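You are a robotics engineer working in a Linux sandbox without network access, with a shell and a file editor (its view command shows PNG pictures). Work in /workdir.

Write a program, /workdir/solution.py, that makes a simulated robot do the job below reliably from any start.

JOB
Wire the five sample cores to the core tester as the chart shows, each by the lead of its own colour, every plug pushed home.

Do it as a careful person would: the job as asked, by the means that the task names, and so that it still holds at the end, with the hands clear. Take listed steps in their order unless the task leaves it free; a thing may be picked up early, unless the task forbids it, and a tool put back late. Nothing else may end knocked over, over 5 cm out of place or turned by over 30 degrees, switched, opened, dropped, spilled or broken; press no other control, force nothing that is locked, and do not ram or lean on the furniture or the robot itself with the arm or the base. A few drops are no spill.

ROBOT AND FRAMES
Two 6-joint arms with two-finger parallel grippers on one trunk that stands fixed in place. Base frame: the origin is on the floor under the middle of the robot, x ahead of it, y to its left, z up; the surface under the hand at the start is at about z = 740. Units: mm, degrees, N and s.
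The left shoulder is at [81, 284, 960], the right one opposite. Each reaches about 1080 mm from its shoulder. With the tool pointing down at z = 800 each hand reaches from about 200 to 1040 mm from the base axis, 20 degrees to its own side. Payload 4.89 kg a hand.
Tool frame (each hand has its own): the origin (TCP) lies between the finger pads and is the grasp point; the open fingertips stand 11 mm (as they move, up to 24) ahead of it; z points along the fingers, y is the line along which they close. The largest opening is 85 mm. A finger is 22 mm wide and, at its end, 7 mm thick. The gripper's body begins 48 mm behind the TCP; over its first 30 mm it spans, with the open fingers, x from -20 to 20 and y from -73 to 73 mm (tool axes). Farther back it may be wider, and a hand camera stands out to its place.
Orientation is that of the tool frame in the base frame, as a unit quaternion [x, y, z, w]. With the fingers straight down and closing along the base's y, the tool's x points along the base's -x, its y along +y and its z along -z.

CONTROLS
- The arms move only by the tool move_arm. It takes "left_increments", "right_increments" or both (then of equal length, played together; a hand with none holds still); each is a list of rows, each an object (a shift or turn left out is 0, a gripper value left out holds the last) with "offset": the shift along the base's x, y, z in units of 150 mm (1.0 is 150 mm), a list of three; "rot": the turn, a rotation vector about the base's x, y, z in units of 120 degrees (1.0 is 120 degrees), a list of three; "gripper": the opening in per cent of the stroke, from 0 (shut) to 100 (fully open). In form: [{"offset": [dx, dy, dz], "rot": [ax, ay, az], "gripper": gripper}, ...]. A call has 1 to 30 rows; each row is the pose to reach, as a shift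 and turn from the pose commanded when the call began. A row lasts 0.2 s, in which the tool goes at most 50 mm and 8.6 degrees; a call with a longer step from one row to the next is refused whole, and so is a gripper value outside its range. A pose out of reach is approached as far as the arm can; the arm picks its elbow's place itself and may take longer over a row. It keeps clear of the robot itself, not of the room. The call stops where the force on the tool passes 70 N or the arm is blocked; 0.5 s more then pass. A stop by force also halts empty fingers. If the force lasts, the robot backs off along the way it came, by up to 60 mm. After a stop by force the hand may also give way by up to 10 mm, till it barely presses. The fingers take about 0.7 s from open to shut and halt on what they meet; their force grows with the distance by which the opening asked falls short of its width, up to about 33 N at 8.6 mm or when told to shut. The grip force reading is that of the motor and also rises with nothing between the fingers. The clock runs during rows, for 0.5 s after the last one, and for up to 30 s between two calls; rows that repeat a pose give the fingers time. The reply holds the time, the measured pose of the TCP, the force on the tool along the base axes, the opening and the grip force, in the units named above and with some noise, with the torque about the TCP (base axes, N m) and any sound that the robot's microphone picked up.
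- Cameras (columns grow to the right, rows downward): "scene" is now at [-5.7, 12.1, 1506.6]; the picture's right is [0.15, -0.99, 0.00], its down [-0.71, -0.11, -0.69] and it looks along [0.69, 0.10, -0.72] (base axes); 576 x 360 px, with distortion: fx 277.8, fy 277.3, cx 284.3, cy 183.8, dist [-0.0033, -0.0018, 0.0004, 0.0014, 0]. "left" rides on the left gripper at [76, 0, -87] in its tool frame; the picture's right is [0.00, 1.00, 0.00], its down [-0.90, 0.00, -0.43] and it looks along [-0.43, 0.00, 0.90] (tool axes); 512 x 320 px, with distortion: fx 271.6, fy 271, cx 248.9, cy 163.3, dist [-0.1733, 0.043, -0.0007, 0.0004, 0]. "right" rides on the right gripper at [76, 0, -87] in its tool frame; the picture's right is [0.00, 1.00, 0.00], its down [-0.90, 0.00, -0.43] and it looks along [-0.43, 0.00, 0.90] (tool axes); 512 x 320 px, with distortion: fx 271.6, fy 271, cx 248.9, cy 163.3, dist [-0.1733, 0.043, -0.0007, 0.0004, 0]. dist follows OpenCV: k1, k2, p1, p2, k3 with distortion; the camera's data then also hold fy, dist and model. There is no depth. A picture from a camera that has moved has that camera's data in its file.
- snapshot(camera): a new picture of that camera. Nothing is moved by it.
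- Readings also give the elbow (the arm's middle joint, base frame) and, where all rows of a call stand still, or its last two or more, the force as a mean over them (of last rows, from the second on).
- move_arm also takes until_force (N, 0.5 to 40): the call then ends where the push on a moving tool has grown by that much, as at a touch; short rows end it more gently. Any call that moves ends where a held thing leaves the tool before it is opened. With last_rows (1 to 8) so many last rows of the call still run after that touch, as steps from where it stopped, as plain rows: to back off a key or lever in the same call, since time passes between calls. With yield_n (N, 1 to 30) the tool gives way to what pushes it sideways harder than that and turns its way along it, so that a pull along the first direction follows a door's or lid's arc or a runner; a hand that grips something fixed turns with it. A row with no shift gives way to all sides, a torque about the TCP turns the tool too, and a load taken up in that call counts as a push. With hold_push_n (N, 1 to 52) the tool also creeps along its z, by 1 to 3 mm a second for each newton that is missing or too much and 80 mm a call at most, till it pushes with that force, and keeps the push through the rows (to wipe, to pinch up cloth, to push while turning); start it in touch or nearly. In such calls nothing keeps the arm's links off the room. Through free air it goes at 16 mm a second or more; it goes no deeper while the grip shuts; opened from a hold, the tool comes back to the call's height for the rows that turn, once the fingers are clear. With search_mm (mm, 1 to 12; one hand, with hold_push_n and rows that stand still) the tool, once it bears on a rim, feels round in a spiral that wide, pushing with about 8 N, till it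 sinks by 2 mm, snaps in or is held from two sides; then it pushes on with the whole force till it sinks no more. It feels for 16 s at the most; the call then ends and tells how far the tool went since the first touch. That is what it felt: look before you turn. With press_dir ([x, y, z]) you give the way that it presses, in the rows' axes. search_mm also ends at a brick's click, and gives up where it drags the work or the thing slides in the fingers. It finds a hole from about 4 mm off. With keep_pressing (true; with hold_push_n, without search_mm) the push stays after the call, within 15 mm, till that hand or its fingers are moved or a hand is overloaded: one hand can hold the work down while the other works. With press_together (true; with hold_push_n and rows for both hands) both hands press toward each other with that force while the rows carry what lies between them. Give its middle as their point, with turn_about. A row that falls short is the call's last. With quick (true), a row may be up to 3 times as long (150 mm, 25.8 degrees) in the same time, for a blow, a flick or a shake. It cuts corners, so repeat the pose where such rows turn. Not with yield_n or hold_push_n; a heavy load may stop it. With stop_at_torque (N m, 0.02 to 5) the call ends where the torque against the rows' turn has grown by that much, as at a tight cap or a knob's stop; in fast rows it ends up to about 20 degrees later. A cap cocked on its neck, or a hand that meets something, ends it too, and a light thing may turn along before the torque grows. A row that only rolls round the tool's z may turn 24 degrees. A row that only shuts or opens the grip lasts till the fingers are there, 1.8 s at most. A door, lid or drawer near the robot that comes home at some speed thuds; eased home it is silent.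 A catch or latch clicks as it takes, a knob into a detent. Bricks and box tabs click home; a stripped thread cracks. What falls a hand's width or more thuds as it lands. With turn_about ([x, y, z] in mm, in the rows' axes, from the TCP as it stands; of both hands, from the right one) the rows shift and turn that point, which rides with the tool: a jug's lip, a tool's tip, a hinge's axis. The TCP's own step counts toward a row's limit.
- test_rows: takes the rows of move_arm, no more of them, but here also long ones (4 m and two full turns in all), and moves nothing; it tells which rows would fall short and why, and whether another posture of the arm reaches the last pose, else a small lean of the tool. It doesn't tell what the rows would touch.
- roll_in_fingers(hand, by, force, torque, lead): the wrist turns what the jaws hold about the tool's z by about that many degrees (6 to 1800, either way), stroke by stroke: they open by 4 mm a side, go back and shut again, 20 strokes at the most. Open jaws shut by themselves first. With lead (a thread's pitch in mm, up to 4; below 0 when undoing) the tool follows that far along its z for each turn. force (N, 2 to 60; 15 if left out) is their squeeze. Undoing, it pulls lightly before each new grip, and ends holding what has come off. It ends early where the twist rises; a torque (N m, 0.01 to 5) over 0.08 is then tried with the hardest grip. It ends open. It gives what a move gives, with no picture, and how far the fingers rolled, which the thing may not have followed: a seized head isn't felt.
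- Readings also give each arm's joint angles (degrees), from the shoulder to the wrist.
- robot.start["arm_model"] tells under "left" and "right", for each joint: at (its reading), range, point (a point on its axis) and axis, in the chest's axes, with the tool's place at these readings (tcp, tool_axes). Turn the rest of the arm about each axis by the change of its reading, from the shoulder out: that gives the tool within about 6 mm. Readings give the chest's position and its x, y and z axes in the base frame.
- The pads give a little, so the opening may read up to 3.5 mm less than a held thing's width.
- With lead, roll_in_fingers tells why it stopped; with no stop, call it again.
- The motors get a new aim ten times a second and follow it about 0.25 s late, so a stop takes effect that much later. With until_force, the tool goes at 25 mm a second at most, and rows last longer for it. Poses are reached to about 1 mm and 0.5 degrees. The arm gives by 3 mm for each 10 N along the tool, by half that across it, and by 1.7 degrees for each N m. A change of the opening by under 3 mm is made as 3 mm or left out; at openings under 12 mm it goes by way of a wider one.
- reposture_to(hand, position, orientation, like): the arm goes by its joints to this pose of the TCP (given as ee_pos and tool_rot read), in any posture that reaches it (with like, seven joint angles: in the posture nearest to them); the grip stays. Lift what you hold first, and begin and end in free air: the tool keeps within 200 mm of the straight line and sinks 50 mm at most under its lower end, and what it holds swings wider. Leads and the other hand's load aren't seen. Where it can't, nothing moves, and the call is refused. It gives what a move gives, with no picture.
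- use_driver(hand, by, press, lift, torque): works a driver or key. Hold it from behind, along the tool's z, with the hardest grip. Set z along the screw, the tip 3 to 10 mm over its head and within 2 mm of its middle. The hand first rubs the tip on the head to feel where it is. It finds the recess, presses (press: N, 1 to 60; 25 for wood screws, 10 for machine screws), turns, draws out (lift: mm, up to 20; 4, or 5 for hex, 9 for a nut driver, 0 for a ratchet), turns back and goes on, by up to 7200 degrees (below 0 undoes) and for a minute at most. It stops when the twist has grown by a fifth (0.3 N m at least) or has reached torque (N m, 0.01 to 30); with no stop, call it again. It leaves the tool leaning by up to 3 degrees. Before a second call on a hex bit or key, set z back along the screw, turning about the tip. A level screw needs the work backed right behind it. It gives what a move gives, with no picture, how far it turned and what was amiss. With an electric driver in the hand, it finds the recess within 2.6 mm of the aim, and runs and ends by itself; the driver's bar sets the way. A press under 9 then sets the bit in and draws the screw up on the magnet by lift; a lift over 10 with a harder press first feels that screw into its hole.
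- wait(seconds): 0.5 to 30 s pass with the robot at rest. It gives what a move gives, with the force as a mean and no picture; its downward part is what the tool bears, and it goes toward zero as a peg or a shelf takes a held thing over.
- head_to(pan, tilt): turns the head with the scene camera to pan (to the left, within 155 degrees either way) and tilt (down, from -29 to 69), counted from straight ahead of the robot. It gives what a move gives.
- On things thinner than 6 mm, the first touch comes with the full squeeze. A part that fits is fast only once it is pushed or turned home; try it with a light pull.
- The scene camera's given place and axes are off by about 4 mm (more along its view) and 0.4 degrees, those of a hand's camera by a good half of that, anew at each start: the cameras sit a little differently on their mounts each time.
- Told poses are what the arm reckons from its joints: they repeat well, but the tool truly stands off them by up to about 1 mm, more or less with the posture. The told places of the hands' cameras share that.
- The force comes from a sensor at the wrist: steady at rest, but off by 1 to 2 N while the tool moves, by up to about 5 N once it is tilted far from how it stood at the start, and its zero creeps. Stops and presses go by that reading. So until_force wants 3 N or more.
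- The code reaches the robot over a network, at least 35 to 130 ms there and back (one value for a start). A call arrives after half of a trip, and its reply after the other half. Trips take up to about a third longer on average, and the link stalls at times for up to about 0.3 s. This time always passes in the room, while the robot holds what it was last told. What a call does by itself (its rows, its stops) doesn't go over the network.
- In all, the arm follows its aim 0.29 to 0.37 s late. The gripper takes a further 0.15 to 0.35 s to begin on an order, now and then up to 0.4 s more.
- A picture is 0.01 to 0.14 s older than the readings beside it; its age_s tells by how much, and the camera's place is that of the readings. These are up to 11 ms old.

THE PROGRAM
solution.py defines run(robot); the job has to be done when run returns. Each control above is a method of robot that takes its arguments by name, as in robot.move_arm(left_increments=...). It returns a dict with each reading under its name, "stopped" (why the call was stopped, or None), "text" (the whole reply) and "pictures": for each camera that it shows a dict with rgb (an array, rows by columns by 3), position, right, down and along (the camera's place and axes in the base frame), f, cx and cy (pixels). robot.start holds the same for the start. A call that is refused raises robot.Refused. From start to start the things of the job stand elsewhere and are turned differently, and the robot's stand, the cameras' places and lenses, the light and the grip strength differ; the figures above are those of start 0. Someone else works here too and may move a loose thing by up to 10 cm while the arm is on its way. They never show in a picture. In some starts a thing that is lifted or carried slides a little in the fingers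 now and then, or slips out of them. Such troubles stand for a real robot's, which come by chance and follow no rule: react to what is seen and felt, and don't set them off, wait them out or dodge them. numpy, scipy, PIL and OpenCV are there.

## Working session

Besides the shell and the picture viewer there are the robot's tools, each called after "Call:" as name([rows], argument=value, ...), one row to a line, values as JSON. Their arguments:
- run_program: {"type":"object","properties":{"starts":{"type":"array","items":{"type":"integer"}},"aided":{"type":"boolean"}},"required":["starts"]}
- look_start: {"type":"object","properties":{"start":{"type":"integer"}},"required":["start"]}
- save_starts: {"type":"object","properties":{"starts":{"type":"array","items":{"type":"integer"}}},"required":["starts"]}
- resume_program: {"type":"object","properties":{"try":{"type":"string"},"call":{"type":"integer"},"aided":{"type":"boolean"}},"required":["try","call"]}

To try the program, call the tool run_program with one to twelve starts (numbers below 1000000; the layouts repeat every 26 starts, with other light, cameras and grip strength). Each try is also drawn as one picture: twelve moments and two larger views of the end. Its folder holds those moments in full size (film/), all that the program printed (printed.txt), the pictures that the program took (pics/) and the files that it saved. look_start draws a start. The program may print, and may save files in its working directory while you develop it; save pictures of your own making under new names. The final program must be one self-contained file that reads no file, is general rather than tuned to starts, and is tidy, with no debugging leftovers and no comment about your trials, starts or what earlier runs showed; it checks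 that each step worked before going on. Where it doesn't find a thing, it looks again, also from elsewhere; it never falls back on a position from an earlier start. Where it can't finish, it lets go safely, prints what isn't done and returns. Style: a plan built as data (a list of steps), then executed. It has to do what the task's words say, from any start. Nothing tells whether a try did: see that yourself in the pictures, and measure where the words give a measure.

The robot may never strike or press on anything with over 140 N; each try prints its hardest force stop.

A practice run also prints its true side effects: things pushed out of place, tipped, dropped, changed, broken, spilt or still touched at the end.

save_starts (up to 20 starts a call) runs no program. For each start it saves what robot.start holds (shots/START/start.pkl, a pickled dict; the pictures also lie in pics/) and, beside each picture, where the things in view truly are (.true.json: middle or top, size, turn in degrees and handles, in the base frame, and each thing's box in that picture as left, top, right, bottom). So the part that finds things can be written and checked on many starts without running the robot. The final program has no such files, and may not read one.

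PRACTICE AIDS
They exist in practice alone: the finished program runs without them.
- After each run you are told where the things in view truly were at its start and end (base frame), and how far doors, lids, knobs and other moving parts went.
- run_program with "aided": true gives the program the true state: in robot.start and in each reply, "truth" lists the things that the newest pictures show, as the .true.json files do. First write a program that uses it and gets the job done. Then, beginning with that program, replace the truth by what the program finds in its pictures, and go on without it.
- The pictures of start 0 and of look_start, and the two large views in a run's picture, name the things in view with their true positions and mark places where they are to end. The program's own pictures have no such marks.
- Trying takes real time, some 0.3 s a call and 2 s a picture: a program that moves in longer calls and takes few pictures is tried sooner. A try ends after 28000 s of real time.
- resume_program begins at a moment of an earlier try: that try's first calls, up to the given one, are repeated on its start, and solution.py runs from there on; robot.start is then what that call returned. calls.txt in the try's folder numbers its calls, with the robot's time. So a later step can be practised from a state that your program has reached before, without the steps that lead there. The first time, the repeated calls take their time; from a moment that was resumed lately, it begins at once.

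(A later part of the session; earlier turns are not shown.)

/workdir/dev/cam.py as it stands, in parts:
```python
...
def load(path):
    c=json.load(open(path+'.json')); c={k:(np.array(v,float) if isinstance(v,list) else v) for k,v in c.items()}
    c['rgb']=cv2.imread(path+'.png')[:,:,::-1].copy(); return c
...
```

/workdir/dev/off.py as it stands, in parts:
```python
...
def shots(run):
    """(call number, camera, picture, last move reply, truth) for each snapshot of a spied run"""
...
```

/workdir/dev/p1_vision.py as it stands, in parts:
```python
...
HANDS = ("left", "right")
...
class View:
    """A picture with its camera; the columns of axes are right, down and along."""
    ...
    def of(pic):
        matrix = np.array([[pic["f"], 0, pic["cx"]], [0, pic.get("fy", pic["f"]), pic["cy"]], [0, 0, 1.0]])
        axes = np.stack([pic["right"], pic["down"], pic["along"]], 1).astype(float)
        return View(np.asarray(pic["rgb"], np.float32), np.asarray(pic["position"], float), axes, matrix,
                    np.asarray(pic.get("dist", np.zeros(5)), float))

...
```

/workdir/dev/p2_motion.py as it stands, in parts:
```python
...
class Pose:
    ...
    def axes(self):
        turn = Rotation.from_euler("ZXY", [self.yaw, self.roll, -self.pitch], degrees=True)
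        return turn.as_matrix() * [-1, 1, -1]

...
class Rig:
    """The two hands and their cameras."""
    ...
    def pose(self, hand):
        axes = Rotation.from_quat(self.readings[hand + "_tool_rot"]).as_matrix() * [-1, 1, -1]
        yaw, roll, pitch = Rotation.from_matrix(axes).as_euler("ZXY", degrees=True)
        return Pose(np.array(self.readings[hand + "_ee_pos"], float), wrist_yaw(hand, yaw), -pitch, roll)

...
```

```bash
cd /workdir; cat dev/p2_motion.py; cat dev/exp1.py; cat dev/spy.py; cat dev/off.py
```

```text
# ---------------------------------------------------------------- the robot

class Setback(Exception):
    """A step did not work out."""


@dataclass(frozen=True)
class Pose:
    """A pose of the TCP. Pitch tips the fingers forward along the yaw; roll turns about that heading."""
    position: np.ndarray
    yaw: float = 0.0
    pitch: float = 0.0
    roll: float = 0.0

    @property
    def axes(self):
        turn = Rotation.from_euler("ZXY", [self.yaw, self.roll, -self.pitch], degrees=True)
        return turn.as_matrix() * [-1, 1, -1]

    @property
    def angles(self):
        return np.array([self.yaw, self.pitch, self.roll])

    def moved(self, shift):
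        return replace(self, position=self.position + shift)

    def at_height(self, z):
        return self.moved((z - self.position[2]) * UP)

    def toward(self, other, share):
        return Pose(self.position + share * (other.position - self.position),
                    *(self.angles + share * (other.angles - self.angles)))


def wrist_yaw(hand, yaw):
    """A heading as an angle within the turn that this hand uses."""
    return wrap(yaw - 45 * SIDE[hand]) + 45 * SIDE[hand]


class Rig:
    """The two hands and their cameras."""

    def __init__(self, robot):
        self.robot, self.readings = robot, robot.start
        self.camera_error = {hand: np.zeros(6) for hand in HANDS}

    def pose(self, hand):
        axes = Rotation.from_quat(self.readings[hand + "_tool_rot"]).as_matrix() * [-1, 1, -1]
        yaw, roll, pitch = Rotation.from_matrix(axes).as_euler("ZXY", degrees=True)
        return Pose(np.array(self.readings[hand + "_ee_pos"], float), wrist_yaw(hand, yaw), -pitch, roll)

    def width(self, hand):
        return self.readings[hand + "_width"]

    def force(self, hand):
        return np.array(self.readings[hand + "_ft_force"], float)

    def move(self, paths, opening=None, stride=40.0, rest=0, **options):
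        """Take hands through their lists of poses together; returns why the robot stopped, or None."""
        ways = {hand: [self.pose(hand), *path] for hand, path in paths.items()}
        rows = {hand: [] for hand in ways}
        for legs in zip(*(zip(way, way[1:]) for way in ways.values())):
            count = max(max(np.linalg.norm(b.position - a.position) / stride, np.abs(b.angles - a.angles).sum() / 8)
                        for a, b in legs)
            shares = np.linspace(0, 1, int(count) + 2)[1:]
            for hand, (a, b) in zip(ways, legs):
                rows[hand] += [a.toward(b, share) for share in shares]
        rows = {hand: poses + poses[-1:] * rest for hand, poses in rows.items()}
        origins = {hand: way[0] for hand, way in ways.items()}
        for first in range(0, max(map(len, rows.values())), 30):
            parts = {hand: poses[first:first + 30] for hand, poses in rows.items()}
            self.readings = self.robot.move_arm(**options, **{
                hand + "_increments": [self.row(origins[hand], pose, opening) for pose in part]
                for hand, part in parts.items()})
            if self.readings["stopped"]:
                return self.readings["stopped"]
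            origins = {hand: part[-1] for hand, part in parts.items()}
        return None

    @staticmethod
    def row(origin, pose, opening):
        turn = Rotation.from_matrix(pose.axes @ origin.axes.T).as_rotvec(degrees=True)
        row = {"offset": ((pose.position - origin.position) / 150).tolist(), "rot": (turn / 120).tolist()}
        return row if opening is None else {**row, "gripper": opening / 0.85}

    def travel(self, paths, **options):
        """A move through free air, which has to arrive."""
        stopped = self.move(paths, **options)
        if stopped:
            raise Setback(stopped)
        for hand, path in paths.items():
            if np.linalg.norm(self.pose(hand).position - path[-1].position) > 12:
                raise Setback(f"the {hand} hand fell short")

    def set_opening(self, hands, opening):
        self.move({hand: [self.pose(hand)] for hand in hands}, opening=opening, rest=4)

    def heard_snap(self):
        return any(line.startswith("heard") and "snap" in line for line in self.readings["text"].splitlines())

    def look(self, hand):
        picture = self.robot.snapshot(camera=hand)["pictures"][hand]
        return View.of(picture).shifted(self.camera_error[hand])

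    def look_in_tool_frame(self, hand):
        view, pose = self.look(hand), self.pose(hand)
        return replace(view, position=(view.position - pose.position) @ pose.axes, axes=pose.axes.T @ view.axes)
import sys; sys.path.insert(0,'/workdir/dev')
exec(open('/workdir/dev/p1_vision.py').read()+open('/workdir/dev/p2_motion.py').read())
from spy import Spy
import pickle
np.set_printoptions(precision=1,suppress=True,linewidth=200)
PITCH=12.
def grip_middle():
    return np.array([11,0,fingertip(13)])+np.array([18,0,5.0])@Pose(0,0,PITCH).axes
def holding(middle,yaw,m=None):
    m=grip_middle() if m is None else m
    p=Pose(np.zeros(3),yaw,PITCH); return p.moved(middle-p.axes@m)
def P(x,y,z,*a): return Pose(np.array([x,y,z],float),*a)
def calib(rig):
    rig.travel({h:[P(660,40+SIDE[h]*250,900,0,-28)] for h in HANDS})
    pads={h:[(rig.look_in_tool_frame(h),rig.width(h))] for h in HANDS}
    rig.set_opening(HANDS,26)
    for h in HANDS: pads[h].append((rig.look_in_tool_frame(h),rig.width(h)))
    rig.travel({h:[P(740,40+SIDE[h]*150,890,0,25)] for h in HANDS},opening=85)
    rough={h:spot_box(rig.look(h),-SIDE[h])[0] for h in HANDS}
    views={h:[] for h in HANDS}
    for back,left,z,pitch in ((135,0,890,25),(45,35,860,20),(45,-35,860,20),(60,0,835,35)):
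        rig.travel({h:[Pose(b.middle-back*b.inward+left*b.leftward,b.yaw,pitch).at_height(z)] for h,b in rough.items()})
        for h in HANDS: views[h].append(rig.look(h))
    boxes={}
    pickle.dump((pads,views,rough),open('cal.pkl','wb'))
    for h in HANDS:
        rig.camera_error[h],boxes[h],q=calibrate(pads[h],views[h],rough[h],-SIDE[h])
        print(h,rig.camera_error[h],boxes[h].middle,'%.1f %.2f'%(boxes[h].yaw,q))
    cores=core_sockets(views['left'][0].shifted(rig.camera_error['left']),boxes['left'])
    return boxes,cores
def show(rig,tag,h):
    r=rig.readings; print('  ',tag,h,'#%d'%rig.robot.n,rig.pose(h).position,'F',rig.force(h),'w',rig.width(h),(r['stopped'] or '')[:90],[l for l in r['text'].splitlines() if l.startswith('heard')])
def inhand(rig,h,c):
    p=rig.pose(h); t=min((t for t in rig.robot.plugs() if t[0]==c),key=lambda t:np.linalg.norm(t[1]-p.position))
    print('   inhand',h,(t[1]-p.position)@p.axes,t[3])
def survey(rig,boxes):
    yc=np.mean([b.middle[1] for b in boxes.values()])
    rig.travel({h:[rig.pose(h).at_height(930),P(800,yc+SIDE[h]*230,930,0,-8)] for h in HANDS},opening=26)
    v=[rig.look(h) for h in HANDS]
    rig.travel({h:[P(690,yc+SIDE[h]*230,930,0,-8)] for h in HANDS})
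    return v+[rig.look(h) for h in HANDS]
def wire(rig,boxes,cores,c):
    spy=rig.robot
    T=sorted([t for t in spy.plugs() if t[0]==c],key=lambda t:-t[1][1]); print(c,[(t[1],round(t[2])) for t in T])
    tgt={h:holding(t[1],wrist_yaw(h,t[2])) for h,t in zip(HANDS,T)}
    rig.travel({h:[p.at_height(900),p.moved(45*UP)] for h,p in tgt.items()},opening=26)
    for h in HANDS:
        v=rig.look(h); pl,maps=find_plugs(v,boxes.values(),[c]); t=T[HANDS.index(h)]
        p=min(pl,key=lambda p:np.linalg.norm(p.middle-t[1])); print('   seen',p.middle-t[1],'%.1f %.2f'%(wrap(yaw_of(p.axis)-t[2]),p.score))
        tgt[h]=holding(p.middle,wrist_yaw(h,yaw_of(p.axis)))
    rig.travel({h:[p.moved(18*UP)] for h,p in tgt.items()})
    for h in HANDS:
        rig.move({h:[tgt[h]]},until_force=4); show(rig,'down',h)
    rig.set_opening(HANDS,0)
    for h in HANDS: show(rig,'grip',h); inhand(rig,h,c)
    now={h:rig.pose(h) for h in HANDS}; d=unit(now['left'].position-now['right'].position)
    up={h:now[h].moved(60*UP-8*SIDE[h]*d) for h in HANDS}
    rig.travel({h:[up[h]] for h in HANDS},stride=20)
    for h in HANDS: rig.look(h); inhand(rig,h,c)
    sock={'left':boxes['left'].socket(cores[c]),'right':boxes['right'].socket(CHART[c]-1)}
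    pre={h:holding(sock[h]-(26+12)*boxes[h].inward,boxes[h].yaw) for h in HANDS}
    back=min(0,590-np.mean([p.position[0] for p in up.values()]))
    rig.travel({h:[up[h].moved(np.array([back,0,20])),pre[h].moved(np.array([-200,0,130])),pre[h].moved(np.array([-10,0,130]))] for h in HANDS},stride=25)
    spy.snapshot(camera='scene')
    rig.travel({h:[pre[h].moved(20*UP)] for h in HANDS},stride=20)
    rig.travel({h:[pre[h]] for h in HANDS})
    for h in HANDS:
        b=boxes[h]; rig.look(h); inhand(rig,h,c)
        rig.move({h:[pre[h].moved(19*b.inward)]},until_force=8); show(rig,'probe',h)
        depth=(rig.pose(h).position-pre[h].position)@b.inward-12; print('    depth %.1f'%depth)
        if depth<4:
            rig.look(h)
            rig.move({h:[rig.pose(h)]},hold_push_n=26,search_mm=5,press_dir=b.inward.tolist(),rest=3); show(rig,'search',h); print(rig.readings['text'][:300])
        else:
            rig.move({h:[rig.pose(h)]},hold_push_n=26,press_dir=b.inward.tolist(),rest=8); show(rig,'push',h)
        print('    depth %.1f'%((rig.pose(h).position-pre[h].position)@b.inward-12)); rig.look(h); inhand(rig,h,c)
    rig.set_opening(HANDS,24)
    for h in HANDS: show(rig,'open',h)
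    rig.travel({h:[rig.pose(h).moved(np.array([-5,0,70]))] for h in HANDS})
    print('  ',[(t[1],round(t[2])) for t in spy.plugs() if t[0]==c])
def run(robot):
    spy=Spy(robot); rig=Rig(spy)
    try:
        boxes,cores=calib(rig); todo=list(COLOURS)
        while todo:
            survey(rig,boxes); spy.snapshot(camera='scene')
            c=min(todo,key=lambda c:np.mean([t[1][0] for t in spy.plugs() if t[0]==c])); todo.remove(c)
            wire(rig,boxes,cores,c)
        survey(rig,boxes)
        rig.travel({h:[Pose(b.middle+30*b.inward,b.yaw,-8).at_height(900)] for h,b in boxes.items()})
        for h in HANDS: rig.look(h)
    finally: spy.save()
"""Practice only: records every call with the truth."""
import pickle, time, numpy as np
class Spy:
    def __init__(s,robot):
        s._r=robot; s.log=[]; s.start=robot.start; s.Refused=robot.Refused; s.n=0; s.truth=robot.start.get('truth'); s.last=robot.start
    def __getattr__(s,name):
        f=getattr(s._r,name)
        def call(**kw):
            r=f(**kw); s.n+=1
            e={k:v for k,v in r.items() if k!='pictures'}
            if 'truth' in r: s.truth=r['truth']
            if name!='snapshot': s.last=r
            s.log.append(dict(n=s.n,name=name,kw=kw,reply=e,notes=[]))
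            return r
        return call
    def note(s,*a,**k):
        s.log[-1]['notes'].append((a,k))
    def plugs(s):
        return plugs_of(s.truth)
    def save(s): pickle.dump(s.log,open('spy.pkl','wb'))
def plugs_of(truth):
    out=[]
    if not truth: return out
    if isinstance(truth,dict): truth=truth['things']
    lead=None
    for x in truth:
        if x['name'].endswith('test lead'): lead=x
        elif x['name']=='test plug' and lead:
            P=np.array(x['centre'],float); e=np.array(min(lead['corners'],key=lambda q:np.linalg.norm(q-P)),float)
            out.append((lead['name'].split()[0],P,float(np.degrees(np.arctan2(*(P-e)[1::-1]))),x['tilt']))
    return out
"""Offline helpers."""
import json,pickle,glob,cv2,numpy as np
def pic(path):
    c=json.load(open(path+'.json')); c['rgb']=cv2.imread(path+'.png')[:,:,::-1].copy(); return c
def shots(run):
    """(call number, camera, picture, last move reply, truth) for each snapshot of a spied run"""
    L=pickle.load(open(f'{run}/spy.pkl','rb')); files=[f[:-4] for f in sorted(glob.glob(f'{run}/pics/*.png'),key=lambda f:int(f.split('/')[-1].split('_')[0])) if '/000_' not in f]
    snaps=[e for e in L if e['name']=='snapshot']; files=files[len(files)-len(snaps):] if len(files)>len(snaps) else files
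    out=[];last=None;i=0
    for e in L:
        if e['name']=='snapshot':
            out.append(dict(n=e['n'],cam=e['kw']['camera'],path=files[i],reply=last,truth=e['reply'].get('truth'),notes=e['notes'],tag=e.get('tag'))); i+=1
        else: last=e['reply']
    return out
```

```bash
cd /workdir; cat tmp/ih.py; cat tmp/roll.py; cat tmp/mos.py; cat dev/exp2.py; ls runs runs/008_start21 | head -80
```

```text
import sys; sys.path.insert(0,'dev')
from exp1 import *; from off import *; from spy import plugs_of
def outline():
    rows=[]
    def arc(place,radius,sign,laterals,weight):
        for t in laterals:
            for side in(-1,1):
                c=np.sqrt(radius**2-t*t); n=np.array([sign*c,side*t])/radius
                rows.append([(place+k*1.0*n[0],side*t+k*.6*n[1],sign*c,weight) for k in(-1,1)])
    def sides(pts,weight):
        for s,r in pts:
            for side in(-1,1): rows.append([(s,side*(r+k*.6),0,weight) for k in(-1,1)])
    arc(BODY_FRONT,6.5,1,[1,2.4,3,3.6,4.2,4.8],1)
    arc(BODY_REAR,6.5,-1,[4.8,5.2,5.6],1)
    arc(BODY_REAR,6.5,1,[1,2.5,4],.6)
    arc(BOOT_END,2.8,-1,[2.3],1)
    sides([(s,np.interp(s,[-27,-17],[2.8,4.7])+.1) for s in(-23,-25,-27)]+[(-30.5,2)],.6)
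    arc(PIN_TIP-1.5,1.9,1,[.3,1.2],1)
    return np.array(rows)
O=outline()
def fit(view,m0,p0):
    img=np.log(cv2.GaussianBlur(view.rgb,(0,0),.6)+12)
    st=grid(span(9,.3),[0],span(21,1)); p=np.radians(p0+st[:,2])
    ax=np.stack([-np.cos(p),0*p,np.sin(p)],1); up=np.stack([-np.sin(p),0*p,-np.cos(p)],1); a0=np.array([-np.cos(np.radians(p0)),0,np.sin(np.radians(p0))])
    mid=m0-8*a0+(8+st[:,:1])*ax+st[:,1:2]*up
    v=sample(img,pattern_pixels(view,mid,ax,O.reshape(-1,4))).reshape(len(st),-1,2,3)
    e=np.minimum(np.abs(v[:,:,1]-v[:,:,0]).max(-1),.45)@O[:,0,3]/O[:,0,3].sum()/.45
    sc=e-0.004*(st[:,0]/3)**2-.004*(st[:,2]/5)**2
    i=sc.argmax(); return st[i],e[i],mid[i],ax[i]
ERR={'left':np.array([-3,2,.7,.1,-.1,-.1]),'right':np.array([.3,-2.5,-.4,0,-.2,-.1])}
tiles=[]
for run in('runs/008_start21','runs/009_start21'):
  for s in shots(run):
    h=s['cam']
    if h=='scene' or s['reply'] is None or not 12<s['reply'][h+'_width']<14: continue
    rig=Rig.__new__(Rig); rig.readings=s['reply']; pose=rig.pose(h)
    if pose.position[0]>835 and run.startswith('runs/008'): continue
    v=View.of(pic(s['path'])).shifted(ERR[h]); v=replace(v,position=(v.position-pose.position)@pose.axes,axes=pose.axes.T@v.axes)
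    t=min(plugs_of(s['truth']),key=lambda t:np.linalg.norm(t[1]-pose.position))
    st,e,mid,ax=fit(v,grip_middle(),12); print(s['path'][-9:],t[0],st,'%.2f'%e,mid,'truth',(t[1]-pose.position)@pose.axes,t[3])
    im=cv2.resize((255*(v.rgb[160:270,222:282,::-1]/255)**.7).astype(np.uint8),None,fx=4,fy=4,interpolation=cv2.INTER_CUBIC)
    for q in pattern_pixels(v,mid[None],ax[None],O.mean(1))[0]: cv2.circle(im,(int((q[0]-222+.5)*4),int((q[1]-160+.5)*4)),1,(0,255,255),-1)
    tiles.append(im)
while len(tiles)%6: tiles.append(tiles[0]*0)
cv2.imwrite('tmp/a.png',np.vstack([np.hstack(tiles[i:i+6]) for i in range(0,len(tiles),6)]))
import sys,pickle,json; sys.path.insert(0,'dev')
from exp1 import *
from spy import plugs_of
CAL=pickle.load(open('tmp/cal.pkl','rb'))
def hull(w):
    pts=[]
    out=[(23.6,w/2+7.5,11),(10,w/2+7.5,11),(8,w/2+13,12),(-14,w/2+15,14),(-16,w/2+30,14),(-24,w/2+33,14),(-48,56,20),(-70,66,20),(-80,66,20),(-104,40,38),(-160,40,38)]
    for a,b in zip(out,out[1:]):
        for z,y,x in np.linspace(a,b,5):
            for sx in(-1,1):
                for sy in(-1,1): pts.append((sx*x,sy*y,z))
    pts+=list(grid([65,100],[-15,15],[-86,-118]))+list(grid([-58],[-20,20],[-85,-123]))
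    return np.array(pts)
H=hull(22)
def clear(pose,ys):
    Q=pose.position+H@pose.axes.T; best=1e9
    for y,h,f in((ys,82,874.5),(ys-269,112,874.5-3)):
        d=np.stack([f-Q[:,0],np.abs(Q[:,1]-y)-112,Q[:,2]-740-h],1)
        best=min(best,np.where(d.max(1)>0,np.linalg.norm(np.maximum(d,0),axis=1),d.max(1)).min())
    return best
for s in range(26):
    T=plugs_of(json.load(open(f'shots/{s}/pics/000_scene.true.json')))
    d0=pickle.load(open(f'shots/{s}/start.pkl','rb'))
    if s<12: ys=CAL[s][1]['left'].middle[1]
    else:
        v=View.of(d0['pictures']['scene']); best=None
        for y in (94.5,144.5,194.5,244.5,294.5):
            q=sample(v.rgb,v.project(grid([900,930],[y-269-100,y-269+100,y-269-125,y-269+125],[852]))); o=(q[:,0]-q[:,2])/(q.sum(1)+1)
            sc=o[[0,1,4,5]].sum()-o[[2,3,6,7]].sum()
            if best is None or sc>best[0]: best=(sc,y)
        ys=best[1]
    line=[]
    for c,Pp,yaw,tilt in T:
        res=None
        for pitch in(6,0,-10,-20):
            for roll in sorted(range(-24,25,2),key=abs):
                p=Pose(np.zeros(3),yaw,pitch,roll); m=np.array([11,0,23.9])+np.array([19,0,1.5])@Pose(0,0,pitch).axes
                if clear(p.moved(Pp-p.axes@m),ys)>=3: res=(pitch,roll); break
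            if res: break
        if res!=(6,0): line.append(f"{c}{'L' if yaw>0 else 'R'} u{874.5-Pp[0]:.0f} y{Pp[1]-ys+134.5:.0f} {res}")
    print(s,round(ys),line)
import sys,pickle; sys.path.insert(0,'dev')
from p1_vision import *
CAL=pickle.load(open('tmp/cal.pkl','rb')); ims=[]
for s in range(12):
    log=pickle.load(open(f'runs/006_start{s}/log.pkl','rb')); err,boxes,truth=CAL[s]
    yc=np.mean([b.middle[1] for b in boxes.values()])
    xs=np.arange(920,550,-1.);ys=np.arange(yc+470,yc-470,-1.); G=grid(xs,ys,[743]).reshape(len(xs),len(ys),3)
    acc=np.zeros(G.shape);W=np.zeros(G.shape[:2])+1e-20
    for t,c,r in log:
        if t not in('over','near','far'): continue
        v=View.of(r['pictures'][c]).shifted(err[c]); uv=v.project(G); m=bench_mask(v,boxes.values()).astype(np.float32)
        w=sample(m,uv)*v.holds(uv)*(300/np.linalg.norm(G-v.position,axis=-1))**30
        acc+=w[...,None]*sample(v.rgb,uv)/np.median(v.rgb[m>0],axis=0)*190; W+=w
    im=np.clip(acc/W[...,None],0,255).astype(np.uint8)[:,:,::-1].copy()
    for b in boxes.values():
        y=int(ys[0]-b.middle[1]); cv2.rectangle(im,(y-112,0),(y+112,45),(0,160,255),-1)
    cv2.putText(im,str(s),(5,30),0,1,(0,0,255),2); ims.append(im[:,:940])
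cv2.imwrite('tmp/a.png',np.vstack([np.hstack(ims[i:i+2]) for i in range(0,12,2)])[::1])
from exp1 import *
def run(robot):
    spy=Spy(robot); rig=Rig(spy); h='right'
    pre=P(824+6,-74.4,805.2,0,12); X=np.array([1.,0,0])
    try:
        for dy,dz in [(0,0),(0,1),(0,2),(0,3),(0,-1),(0,-2),(1,.5),(2,.5),(3,.5),(-1,.5),(-2,.5),(-3,.5),(0,4),(0,-3)]:
            p=pre.moved(np.array([0,dy,dz]))
            rig.move({h:[p]}); rig.move({h:[p]}); a=rig.pose(h).position-pre.position
            st=rig.move({h:[p.moved(13*X)]},until_force=14)
            q=rig.pose(h); print((dy,dz),'from',a,'to',q.position-pre.position,q.angles,'F',rig.force(h),'STOP' if st else '', rig.heard_snap())
            st=rig.move({h:[q.at_height(p.position[2]).moved((pre.position[0]-q.position[0])*X)]},stride=4)
            if st: print(st)
        inhand(rig,h,'grey'); rig.look(h)
        h='left'; pre=P(824+6,111.2,806,0,12)
        rig.move({h:[pre]}); rig.move({h:[pre]})
        for d in (8,10,12,14,16,18,20,22,24,26,28):
            rig.move({h:[rig.pose(h).moved((2 if d>8 else 8)*X)]},rest=2); print(d,rig.pose(h).position-pre.position,rig.force(h),rig.heard_snap())
    finally: spy.save()
runs:
002_start1
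004_start0
005_start0
006_start0
006_start1
006_start10
006_start11
006_start2
006_start3
006_start4
006_start5
006_start6
006_start7
006_start8
006_start9
007_start0
007_start21
008_start0
008_start21
009_start21

runs/008_start21:
cal.pkl
calls.txt
film
film.png
pics
printed.txt
solution.py
spy.pkl
```

```bash
cd /workdir; python tmp/mos.py; cat runs/008_start21/printed.txt | cut -c1-220 | head -120
```

```text
left [-3.   2.   0.7  0.1 -0.1 -0.1] [874.6 194.6 785.4] -0.2 0.99
right [ 0.3 -2.5 -0.4  0.  -0.2 -0.1] [874.6 -74.2 784.2] 0.1 1.00
grey [(array([606., 263., 746.]), 92), (array([ 641., -252.,  746.]), -88)]
   seen [-0.2  4.1  0.5] 0.3 0.65
   seen [1.1 2.  0.5] 1.4 0.76
   down left #33 [606.1 255.1 767. ] F [-0.2  0.5  0.5] w 25.6  []
   down right #34 [ 641.5 -237.8  767.7] F [-0.9  0.3  0.6] w 26.4  []
   grip left #35 [606.3 255.1 767.2] F [0.1 0.4 1. ] w 12.8  []
   inhand left [-3.4 -0.1 22.4] 90
   grip right #35 [ 641.4 -237.8  767.7] F [-0.8  0.1  0.4] w 12.8  []
   inhand right [-9.6 -0.4 23.2] 90
   inhand left [-4.2  0.2 21.6] 90
   inhand right [-8.6 -0.7 23.3] 90
   inhand left [-3.7 -0.2 22.2] 91
   probe left #44 [842.9 111.5 805.8] F [ 0.5  0.7 -0.4] w 12.8  []
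    depth 6.8
   push left #45 [856.4 111.4 805.1] F [-20.8   1.4   1.8] w 12.8  ['heard: snap']
    depth 20.3
   inhand left [-2.8 -0.3 21. ] 90
   inhand right [-7.7 -0.7 23.4] 90
   probe right #48 [837.2 -74.8 804. ] F [0.3 0.2 0.1] w 12.8 stopped in row 1 (right hand): the force on the tool changed by as much as was asked; the  []
    depth 0.8
   search right #50 [854.8 -74.5 808. ] F [-1.7 -0.5  0.4] w 12.8 stopped in row 4 (right hand): it sank and bears again, or is held from two sides; the com ['heard: snap']
time_s: 54.0
left_ee_pos: [856.4, 111.4, 805.1]
left_tool_rot: [0.004, 0.996, -0.002, 0.093]
left_ft_force: [-0.1, 0.4, -0.6]
left_mean force: [0.92, 0.12, -1.15]
left_moment: [-0.01, 0.01, 0.0]
left_width: 12.8
left_gripper_force: 36.5
left_joint angles: [12.8, 55.8, 0.0, 60.6, 126.9, 92.1, 12.1]
l
    depth 18.4
   inhand right [-7.  -0.9 23.4] 90
   open left #52 [856.4 111.4 805.1] F [ 0.   0.2 -0.7] w 24.4  []
   open right #52 [854.8 -74.5 808. ] F [-0.5  0.1 -0.1] w 23.6  []
   [(array([863., 111., 785.]), 0), (array([863., -75., 785.]), 0)]
green [(array([645., 340., 747.]), 92), (array([ 652., -175.,  747.]), -88)]
   seen [ 0.3  1.9 -0.5] -1.7 1.00
   seen [ 0.5  2.1 -0.5] -0.8 0.98
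   down left #65 [645.4 329.8 767.5] F [0.6 0.9 0.5] w 24.4  []
   down right #66 [ 652.  -159.9  767.5] F [-0.3  0.2  0.3] w 26.4  []
   grip left #67 [645.3 329.7 767.6] F [0.5 0.7 0.3] w 12.8  []
   inhand left [-5.7  0.2 22.3] 90
   grip right #67 [ 652.  -159.9  767.4] F [-0.2  0.4  0.7] w 12.8  []
   inhand right [-10.5  -0.6  23.1] 90
   inhand left [-5.5  0.4 22.1] 90
   inhand right [-10.8  -0.9  23.1] 90
   inhand left [-5.4 -0.6 22.8] 90
   probe left #76 [842.4 195.2 806.1] F [-2.4 -0.1  1. ] w 12.8  []
    depth 6.0
   push left #77 [854.5 195.1 805.3] F [-20.6   2.8   2.9] w 12.8  ['heard: snap']
    depth 18.1
   inhand left [-4.6 -0.  21.5] 90
   inhand right [-10.   -0.7  23.4] 90
   probe right #80 [ 836.9 -157.8  805.4] F [0.  0.1 2.3] w 12.8 stopped in row 1 (right hand): the force on the tool changed by as much as was asked; the  []
    depth 0.3
   search right #82 [ 853.4 -157.3  808.1] F [-1.8  0.   0.2] w 12.8 stopped in row 4 (right hand): it sank and bears again, or is held from two sides; the com ['heard: snap']
time_s: 94.8
left_ee_pos: [854.5, 195.1, 805.3]
left_tool_rot: [-0.001, 0.996, -0.002, 0.094]
left_ft_force: [-0.1, 0.8, 0.1]
left_mean force: [0.95, 0.49, -0.68]
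left_moment: [-0.07, 0.01, -0.02]
left_width: 12.8
left_gripper_force: 35.7
left_joint angles: [6.8, 51.8, 0.0, 68.6, 131.1, 91.1, 6.8]
l
    depth 16.8
   inhand right [-8.6 -1.3 23.5] 90
   open left #84 [854.5 195.1 805.3] F [ 0.3  0.7 -0.2] w 24.4  []
   open right #84 [ 853.3 -157.3  808.2] F [-0.4  0.4  0.4] w 23.6  []
   [(array([863., 195., 785.]), 0), (array([ 863., -159.,  785.]), 0)]
blue [(array([727., 351., 746.]), 92), (array([ 762., -164.,  746.]), -85)]
   seen [-0.   1.9  0.5] -0.5 1.00
   seen [0.4 2.3 0.5] -0.4 0.98
   down left #97 [727.5 340.9 767.7] F [0.3 0.7 0.5] w 24.4  []
   down right #98 [ 761.6 -149.8  767.5] F [-0.5  0.2  0.8] w 26.4  []
   grip left #99 [727.5 340.8 767.7] F [0.3 0.6 0.6] w 12.8  []
   inhand left [-5.6  0.2 22.4] 90
   grip right #99 [ 761.5 -149.8  767.3] F [-0.5  0.2  0.5] w 12.8  []
   inhand right [-9.6 -0.7 22.8] 90
   inhand left [-4.9  0.1 22.1] 90
   inhand right [-9.8 -0.1 23.5] 90
   inhand left [-4.5 -0.2 22.9] 90
   probe left #108 [842.7 278.9 806.3] F [-2.7 -0.3  0.3] w 12.8  []
    depth 6.1
   push left #109 [854.  278.9 806. ] F [-23.7   2.7   3. ] w 12.8  ['heard: snap']
    depth 17.4
   inhand left [-4.8  0.2 22.3] 90
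   inhand right [-8.7 -0.5 22.9] 90
   probe right #112 [ 838.6 -115.9  805.3] F [-0.6  0.   1.4] w 12.8 stopped in row 1 (right hand): the force on the tool changed by as much as was asked; the  []
    depth 2.1
   search right #114 [ 854.3 -116.   807.4] F [-2.2  0.4  0.3] w 12.8 stopped in row 4 (right hand): it sank and bears again, or is held from two sides; the com ['heard: snap']
time_s: 135.1
left_ee_pos: [853.9, 279.0, 805.9]
left_tool_rot: [-0.001, 0.995, -0.002, 0.098]
left_ft_force: [0.0, 0.8, 0.2]
left_mean force: [0.34, 0.54, 1.28]
left_moment: [-0.07, -0.1, -0.03]
left_width: 12.8
left_gripper_force: 35.7
left_joint angles: [0.5, 49.2, 0.0, 73.9, 134.3, 89.9, 0.6]
le
    depth 17.8
   inhand right [-7.7 -0.9 21.8] 88
   open left #116 [853.9 278.9 805.9] F [-0.4  0.3 -0.7] w 23.6  []
   open right #116 [ 854.3 -116.   807.4] F [-0.7 -0.3  0.1] w 23.6  []
   [(array([863., 279., 785.]), 0), (array([ 863., -117.,  785.]), 0)]
brown [(array([740., 255., 747.]), 97), (array([ 679., -244.,  747.]), -80)]
   seen [-0.3  2.1 -0.5] -0.6 0.98
   seen [ 0.4  2.3 -0.5] -2.0 0.89
   down left #129 [741.1 245.5 767.2] F [-0.2  1.1  0.8] w 26.8  []
   down right #130 [ 678.  -229.5  767.4] F [-0.6  0.7  0.4] w 26.8  []
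   grip left #131 [741.  245.4 767.1] F [0.  1.5 0.7] w 12.8  []
   inhand left [-5.3 -0.  21.7] 90
   grip right #131 [ 677.9 -229.5  767.4] F [-0.7  0.8  0.3] w 12.8  []
   inhand right [-9.8 -1.  23. ] 90
   inhand left [-4.6  0.3 21.7] 90
```

View /workdir/runs/008_start21/film.png

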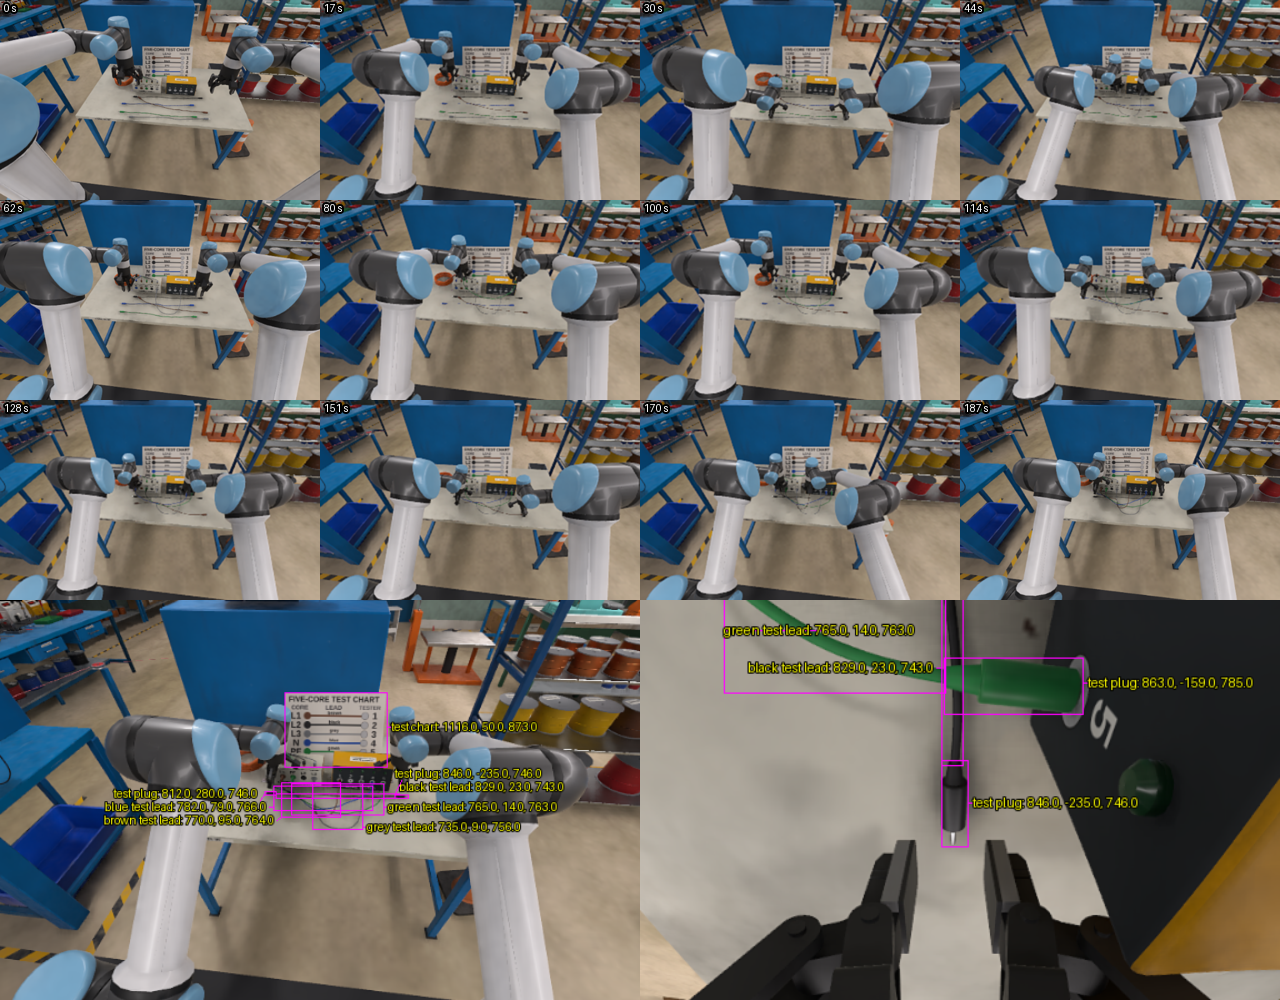

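View /workdir/tmp/a.png

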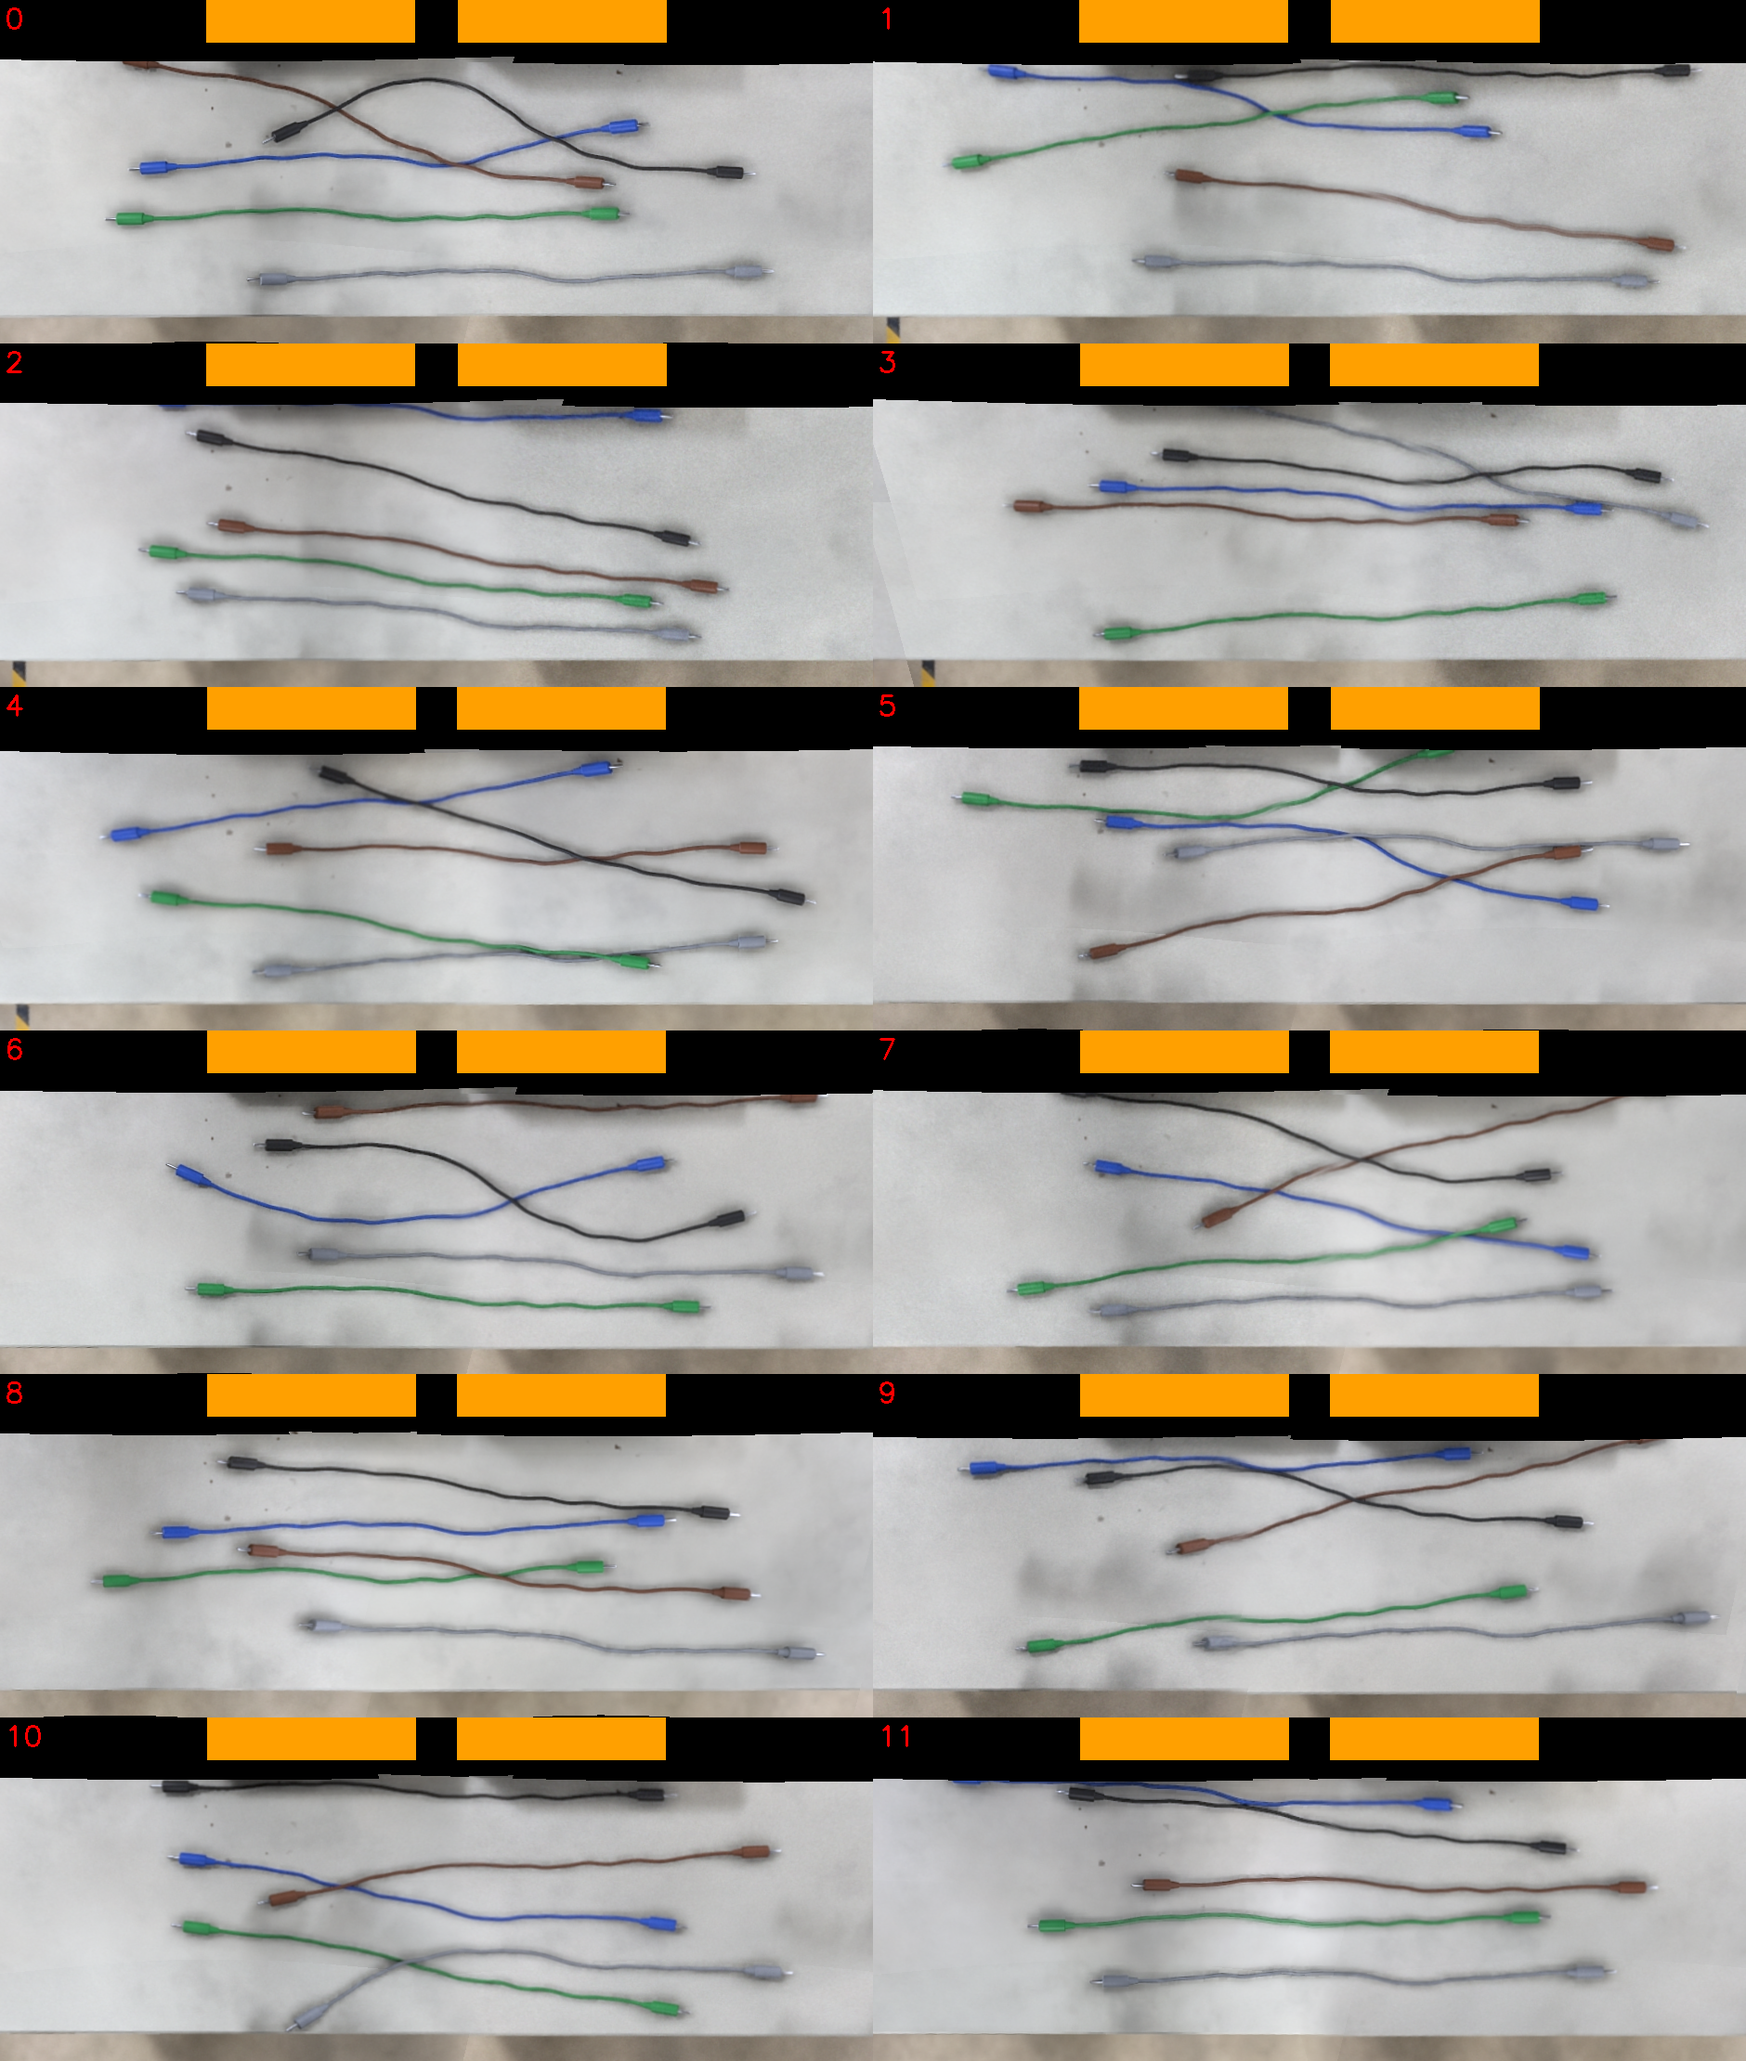

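```bash
cd /workdir; cat > tmp/t.py <<'E'
import sys; sys.path.insert(0,'dev')
from exp1 import *; from off import *
L=pickle.load(open('runs/008_start21/spy.pkl','rb'))
s=[e for e in L if e['name']=='snapshot'][0]; print({k:v for k,v in s['reply'].items() if k!='truth'})
m=[e for e in L if e['name']=='move_arm'][5]; print({k:v for k,v in m['reply'].items() if k not in('truth','text')})
np.set_printoptions(precision=2)
for s in shots('runs/008_start21')[:40]:
    h=s['cam']
    if h!='left': continue
    rig=Rig.__new__(Rig); rig.readings=s['reply']; pose=rig.pose(h); v=View.of(pic(s['path']))
    print(s['n'],pose.position,pose.angles,(v.position-pose.position)@pose.axes,Rotation.from_matrix(pose.axes.T@v.axes).as_euler('zxy',degrees=True))
d=pickle.load(open('shots/21/start.pkl','rb'))
for h in HANDS:
    rig.readings=d; pose=rig.pose(h); v=View.of(d['pictures'][h]); print((v.position-pose.position)@pose.axes,pose.axes.T@v.axes)
print(json.dumps(m['reply']['truth'])[:2500])
E
python tmp/t.py
```

```text
{'stopped': None, 'text': 'taken', 'taken': ''}
{'stopped': None, 'time_s': 11.9, 'left_ee_pos': [829.0, 161.9, 860.6], 'left_tool_rot': [0.0, 0.985, 0.001, 0.174], 'left_ft_force': [0.8, 1.0, -0.6], 'left_moment': [-0.13, 0.1, -0.07], 'left_width': 85.2, 'left_gripper_force': 0.1, 'left_joint angles': [10.1, 44.2, 0.0, 78.4, 142.3, 93.5, 9.5], 'left_elbow': [350.1, 361.0, 1265.1], 'right_ee_pos': [834.6, -108.1, 859.9], 'right_tool_rot': [0.001, 0.985, 0.001, 0.174], 'right_ft_force': [0.1, -0.1, 0.5], 'right_moment': [-0.01, 0.05, 0.0], 'right_width': 84.8, 'right_gripper_force': 0.1, 'right_joint angles': [14.1, 47.3, 0.0, 72.5, 139.3, 94.8, 13.4], 'right_elbow': [361.0, -336.9, 1247.9], "left joints allow a turn about the tool's z of": [180.0, -160.0], "right joints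 allow a turn about the tool's z of": [160.0, -180.0], 'chest position': [0.2, -0.1, 960.0], 'chest axes': [[1.0, 0.0, 0.0], [0.0, 1.0, 0.0], [0.0, 0.0, 1.0]], 'head pan, tilt': [6.2, 44.1]}
2 [659.9 290.4 899.6] [ -0.08 -28.24  -0.14] [ 76.6    0.29 -87.24] [ 89.88  -0.07 -25.47]
5 [659.7 290.4 899.7] [ -0.08 -28.24  -0.14] [ 77.05   0.09 -87.45] [ 89.89  -0.1  -25.53]
8 [740.  189.5 890.7] [ 0.   25.07  0.  ] [ 75.98   0.1  -88.21] [ 89.99  -0.04 -25.48]
11 [738.9 197.6 889.2] [-0.02 25.07 -0.11] [ 76.21   0.26 -88.42] [ 90.03  -0.1  -25.5 ]
14 [828.8 232.8 860.1] [ 0.02 19.92  0.11] [ 76.26   0.25 -88.06] [ 89.97  -0.03 -25.55]
17 [829.  161.9 860.6] [ 0.02 20.04  0.11] [ 76.46   0.15 -88.34] [ 89.99  -0.04 -25.56]
20 [814.1 198.1 835.3] [-0.18 35.17 -0.18] [ 76.08   0.16 -88.22] [ 90.02  -0.16 -25.59]
23 [799.1 290.1 929.5] [ 0.21 -7.91  0.24] [ 76.63   0.05 -87.89] [ 89.94  -0.12 -25.51]
26 [689.7 290.4 930.2] [-0.25 -8.26  0.21] [ 76.5    0.09 -87.72] [ 89.97  -0.03 -25.55]
30 [606.9 250.7 811.7] [92.76 12.18 -0.13] [ 75.39   0.98 -87.98] [ 89.95   0.05 -25.57]
37 [606.6 246.5 827.3] [92.22 11.77  0.18] [ 75.03   1.06 -88.16] [ 89.97  -0.01 -25.42]
43 [823.8 110.1 806. ] [-0.09 11.93  0.24] [ 76.43   0.45 -88.11] [ 89.96  -0.07 -25.49]
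46 [856.4 111.4 805.1] [-0.47 10.67 -0.07] [ 76.3    0.17 -88.15] [ 89.96   0.06 -25.53]
55 [800.2 290.1 930.2] [ 0.02 -7.91 -0.34] [ 76.37   0.04 -88.23] [ 89.99  -0.09 -25.5 ]
58 [690.4 289.5 930.4] [-0.02 -8.02  0.34] [ 76.7    0.26 -87.75] [ 89.92   0.02 -25.5 ]
62 [645.7 328.  812.9] [92.29 11.86  0.09] [ 75.42   0.88 -87.77] [ 90.     0.02 -25.6 ]
69 [645.4 322.  827.4] [90.79 12.18 -0.25] [ 75.23   0.87 -87.95] [ 90.    -0.03 -25.59]
75 [823.9 194.6 806.2] [-0.1  12.06  0.13] [ 76.59  -0.21 -88.05] [ 89.95  -0.08 -25.52]
[ 77.    0.1 -88.2] [[ 0.   -0.9  -0.43]
 [ 1.    0.    0.  ]
 [-0.   -0.43  0.9 ]]
[ 74.9   0.2 -86.9] [[ 0.   -0.9  -0.43]
 [ 1.    0.    0.  ]
 [-0.   -0.43  0.9 ]]
[{"name": "grey test lead", "centre": [624.0, 6.0, 742.0], "corners": [[607.0, 239.0, 746.0], [640.0, -228.0, 746.0], [640.0, -228.0, 746.0], [607.0, 239.0, 746.0]], "top_z": 746.0}, {"name": "test plug", "centre": [606.0, 263.0, 746.0], "size": [13.0, 13.0, 52.0], "yaw": 59.0, "tilt": 90, "foot_top_z": [740.0, 753.0]}, {"name": "test plug", "centre": [641.0, -252.0, 746.0], "size": [13.0, 13.0, 52.0], "yaw": 7.0, "tilt": 90, "foot_top_z": [740.0, 753.0]}, {"name": "green test lead", "centre": [649.0, 82.0, 743.0], "corners": [[645.0, 316.0, 746.0], [651.0, -152.0, 746.0], [651.0, -152.0, 746.0], [645.0, 316.0, 746.0]], "top_z": 746.0}, {"name": "test plug", "centre": [644.0, 340.0, 746.0], "size": [13.0, 13.0, 52.0], "yaw": 1.0, "tilt": 90, "foot_top_z": [739.0, 754.0]}, {"name": "test plug", "centre": [651.0, -176.0, 746.0], "size": [13.0, 13.0, 52.0], "yaw": -180.0, "tilt": 90, "foot_top_z": [739.0, 754.0]}, {"name": "brown test lead", "centre": [725.0, 2.0, 744.0], "corners": [[700.0, -230.0, 746.0], [700.0, -230.0, 746.0], [787.0, 224.0, 747.0], [787.0, 224.0, 747.0]], "top_z":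 747.0}, {"name": "test plug", "centre": [801.0, 243.0, 750.0], "size": [13.0, 13.0, 52.0], "yaw": -15.0, "tilt": 96, "foot_top_z": [739.0, 761.0]}, {"name": "test plug", "centre": [698.0, -254.0, 746.0], "size": [13.0, 13.0, 52.0], "yaw": 175.0, "tilt": 90, "foot_top_z": [739.0, 754.0]}, {"name": "blue test lead", "centre": [746.0, 93.0, 743.0], "corners": [[728.0, 327.0, 746.0], [760.0, -140.0, 746.0], [760.0, -140.0, 746.0], [728.0, 327.0, 746.0]], "top_z": 746.0}, {"name": "test plug", "centre": [727.0, 351.0, 746.0], "size": [13.0, 13.0, 52.0], "yaw": 3.0, "tilt": 90, "foot_top_z": [739.0, 754.0]}, {"name": "test plug", "centre": [762.0, -164.0, 746.0], "size": [13.0, 13.0, 52.0], "yaw": -177.0, "tilt": 90, "foot_top_z": [739.0, 754.0]}, {"name": "black test lead", "centre": [829.0, 23.0, 743.0], "corners": [[813.0, 256.0, 746.0], [844.0, -211.0, 746.0], [844.0, -211.0, 746.0], [813.0, 256.0, 746.0]], "top_z": 746.0}, {"name": "test plug", "centre": [812.0, 280.0, 746.0], "size": [13.0, 13.0, 52.0], "yaw": 4.0, "tilt": 90, "foot_top_z": [739.0, 754.0]}, {"name": "test plug", "centre": [846.0, -235.0, 746.0], "size": [13.0, 13.0, 52.0], "yaw": -177.0, "tilt": 90, "foot_top_z": [739.0, 754.0]}, {"name": "test chart", "centre": [1116.0, 50.0, 873.0], "size": [420.0, 193.0, 265.0], "yaw": -85.0, "tilt": 0, "foot_top_z": [740.0, 1005.0]}]
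```

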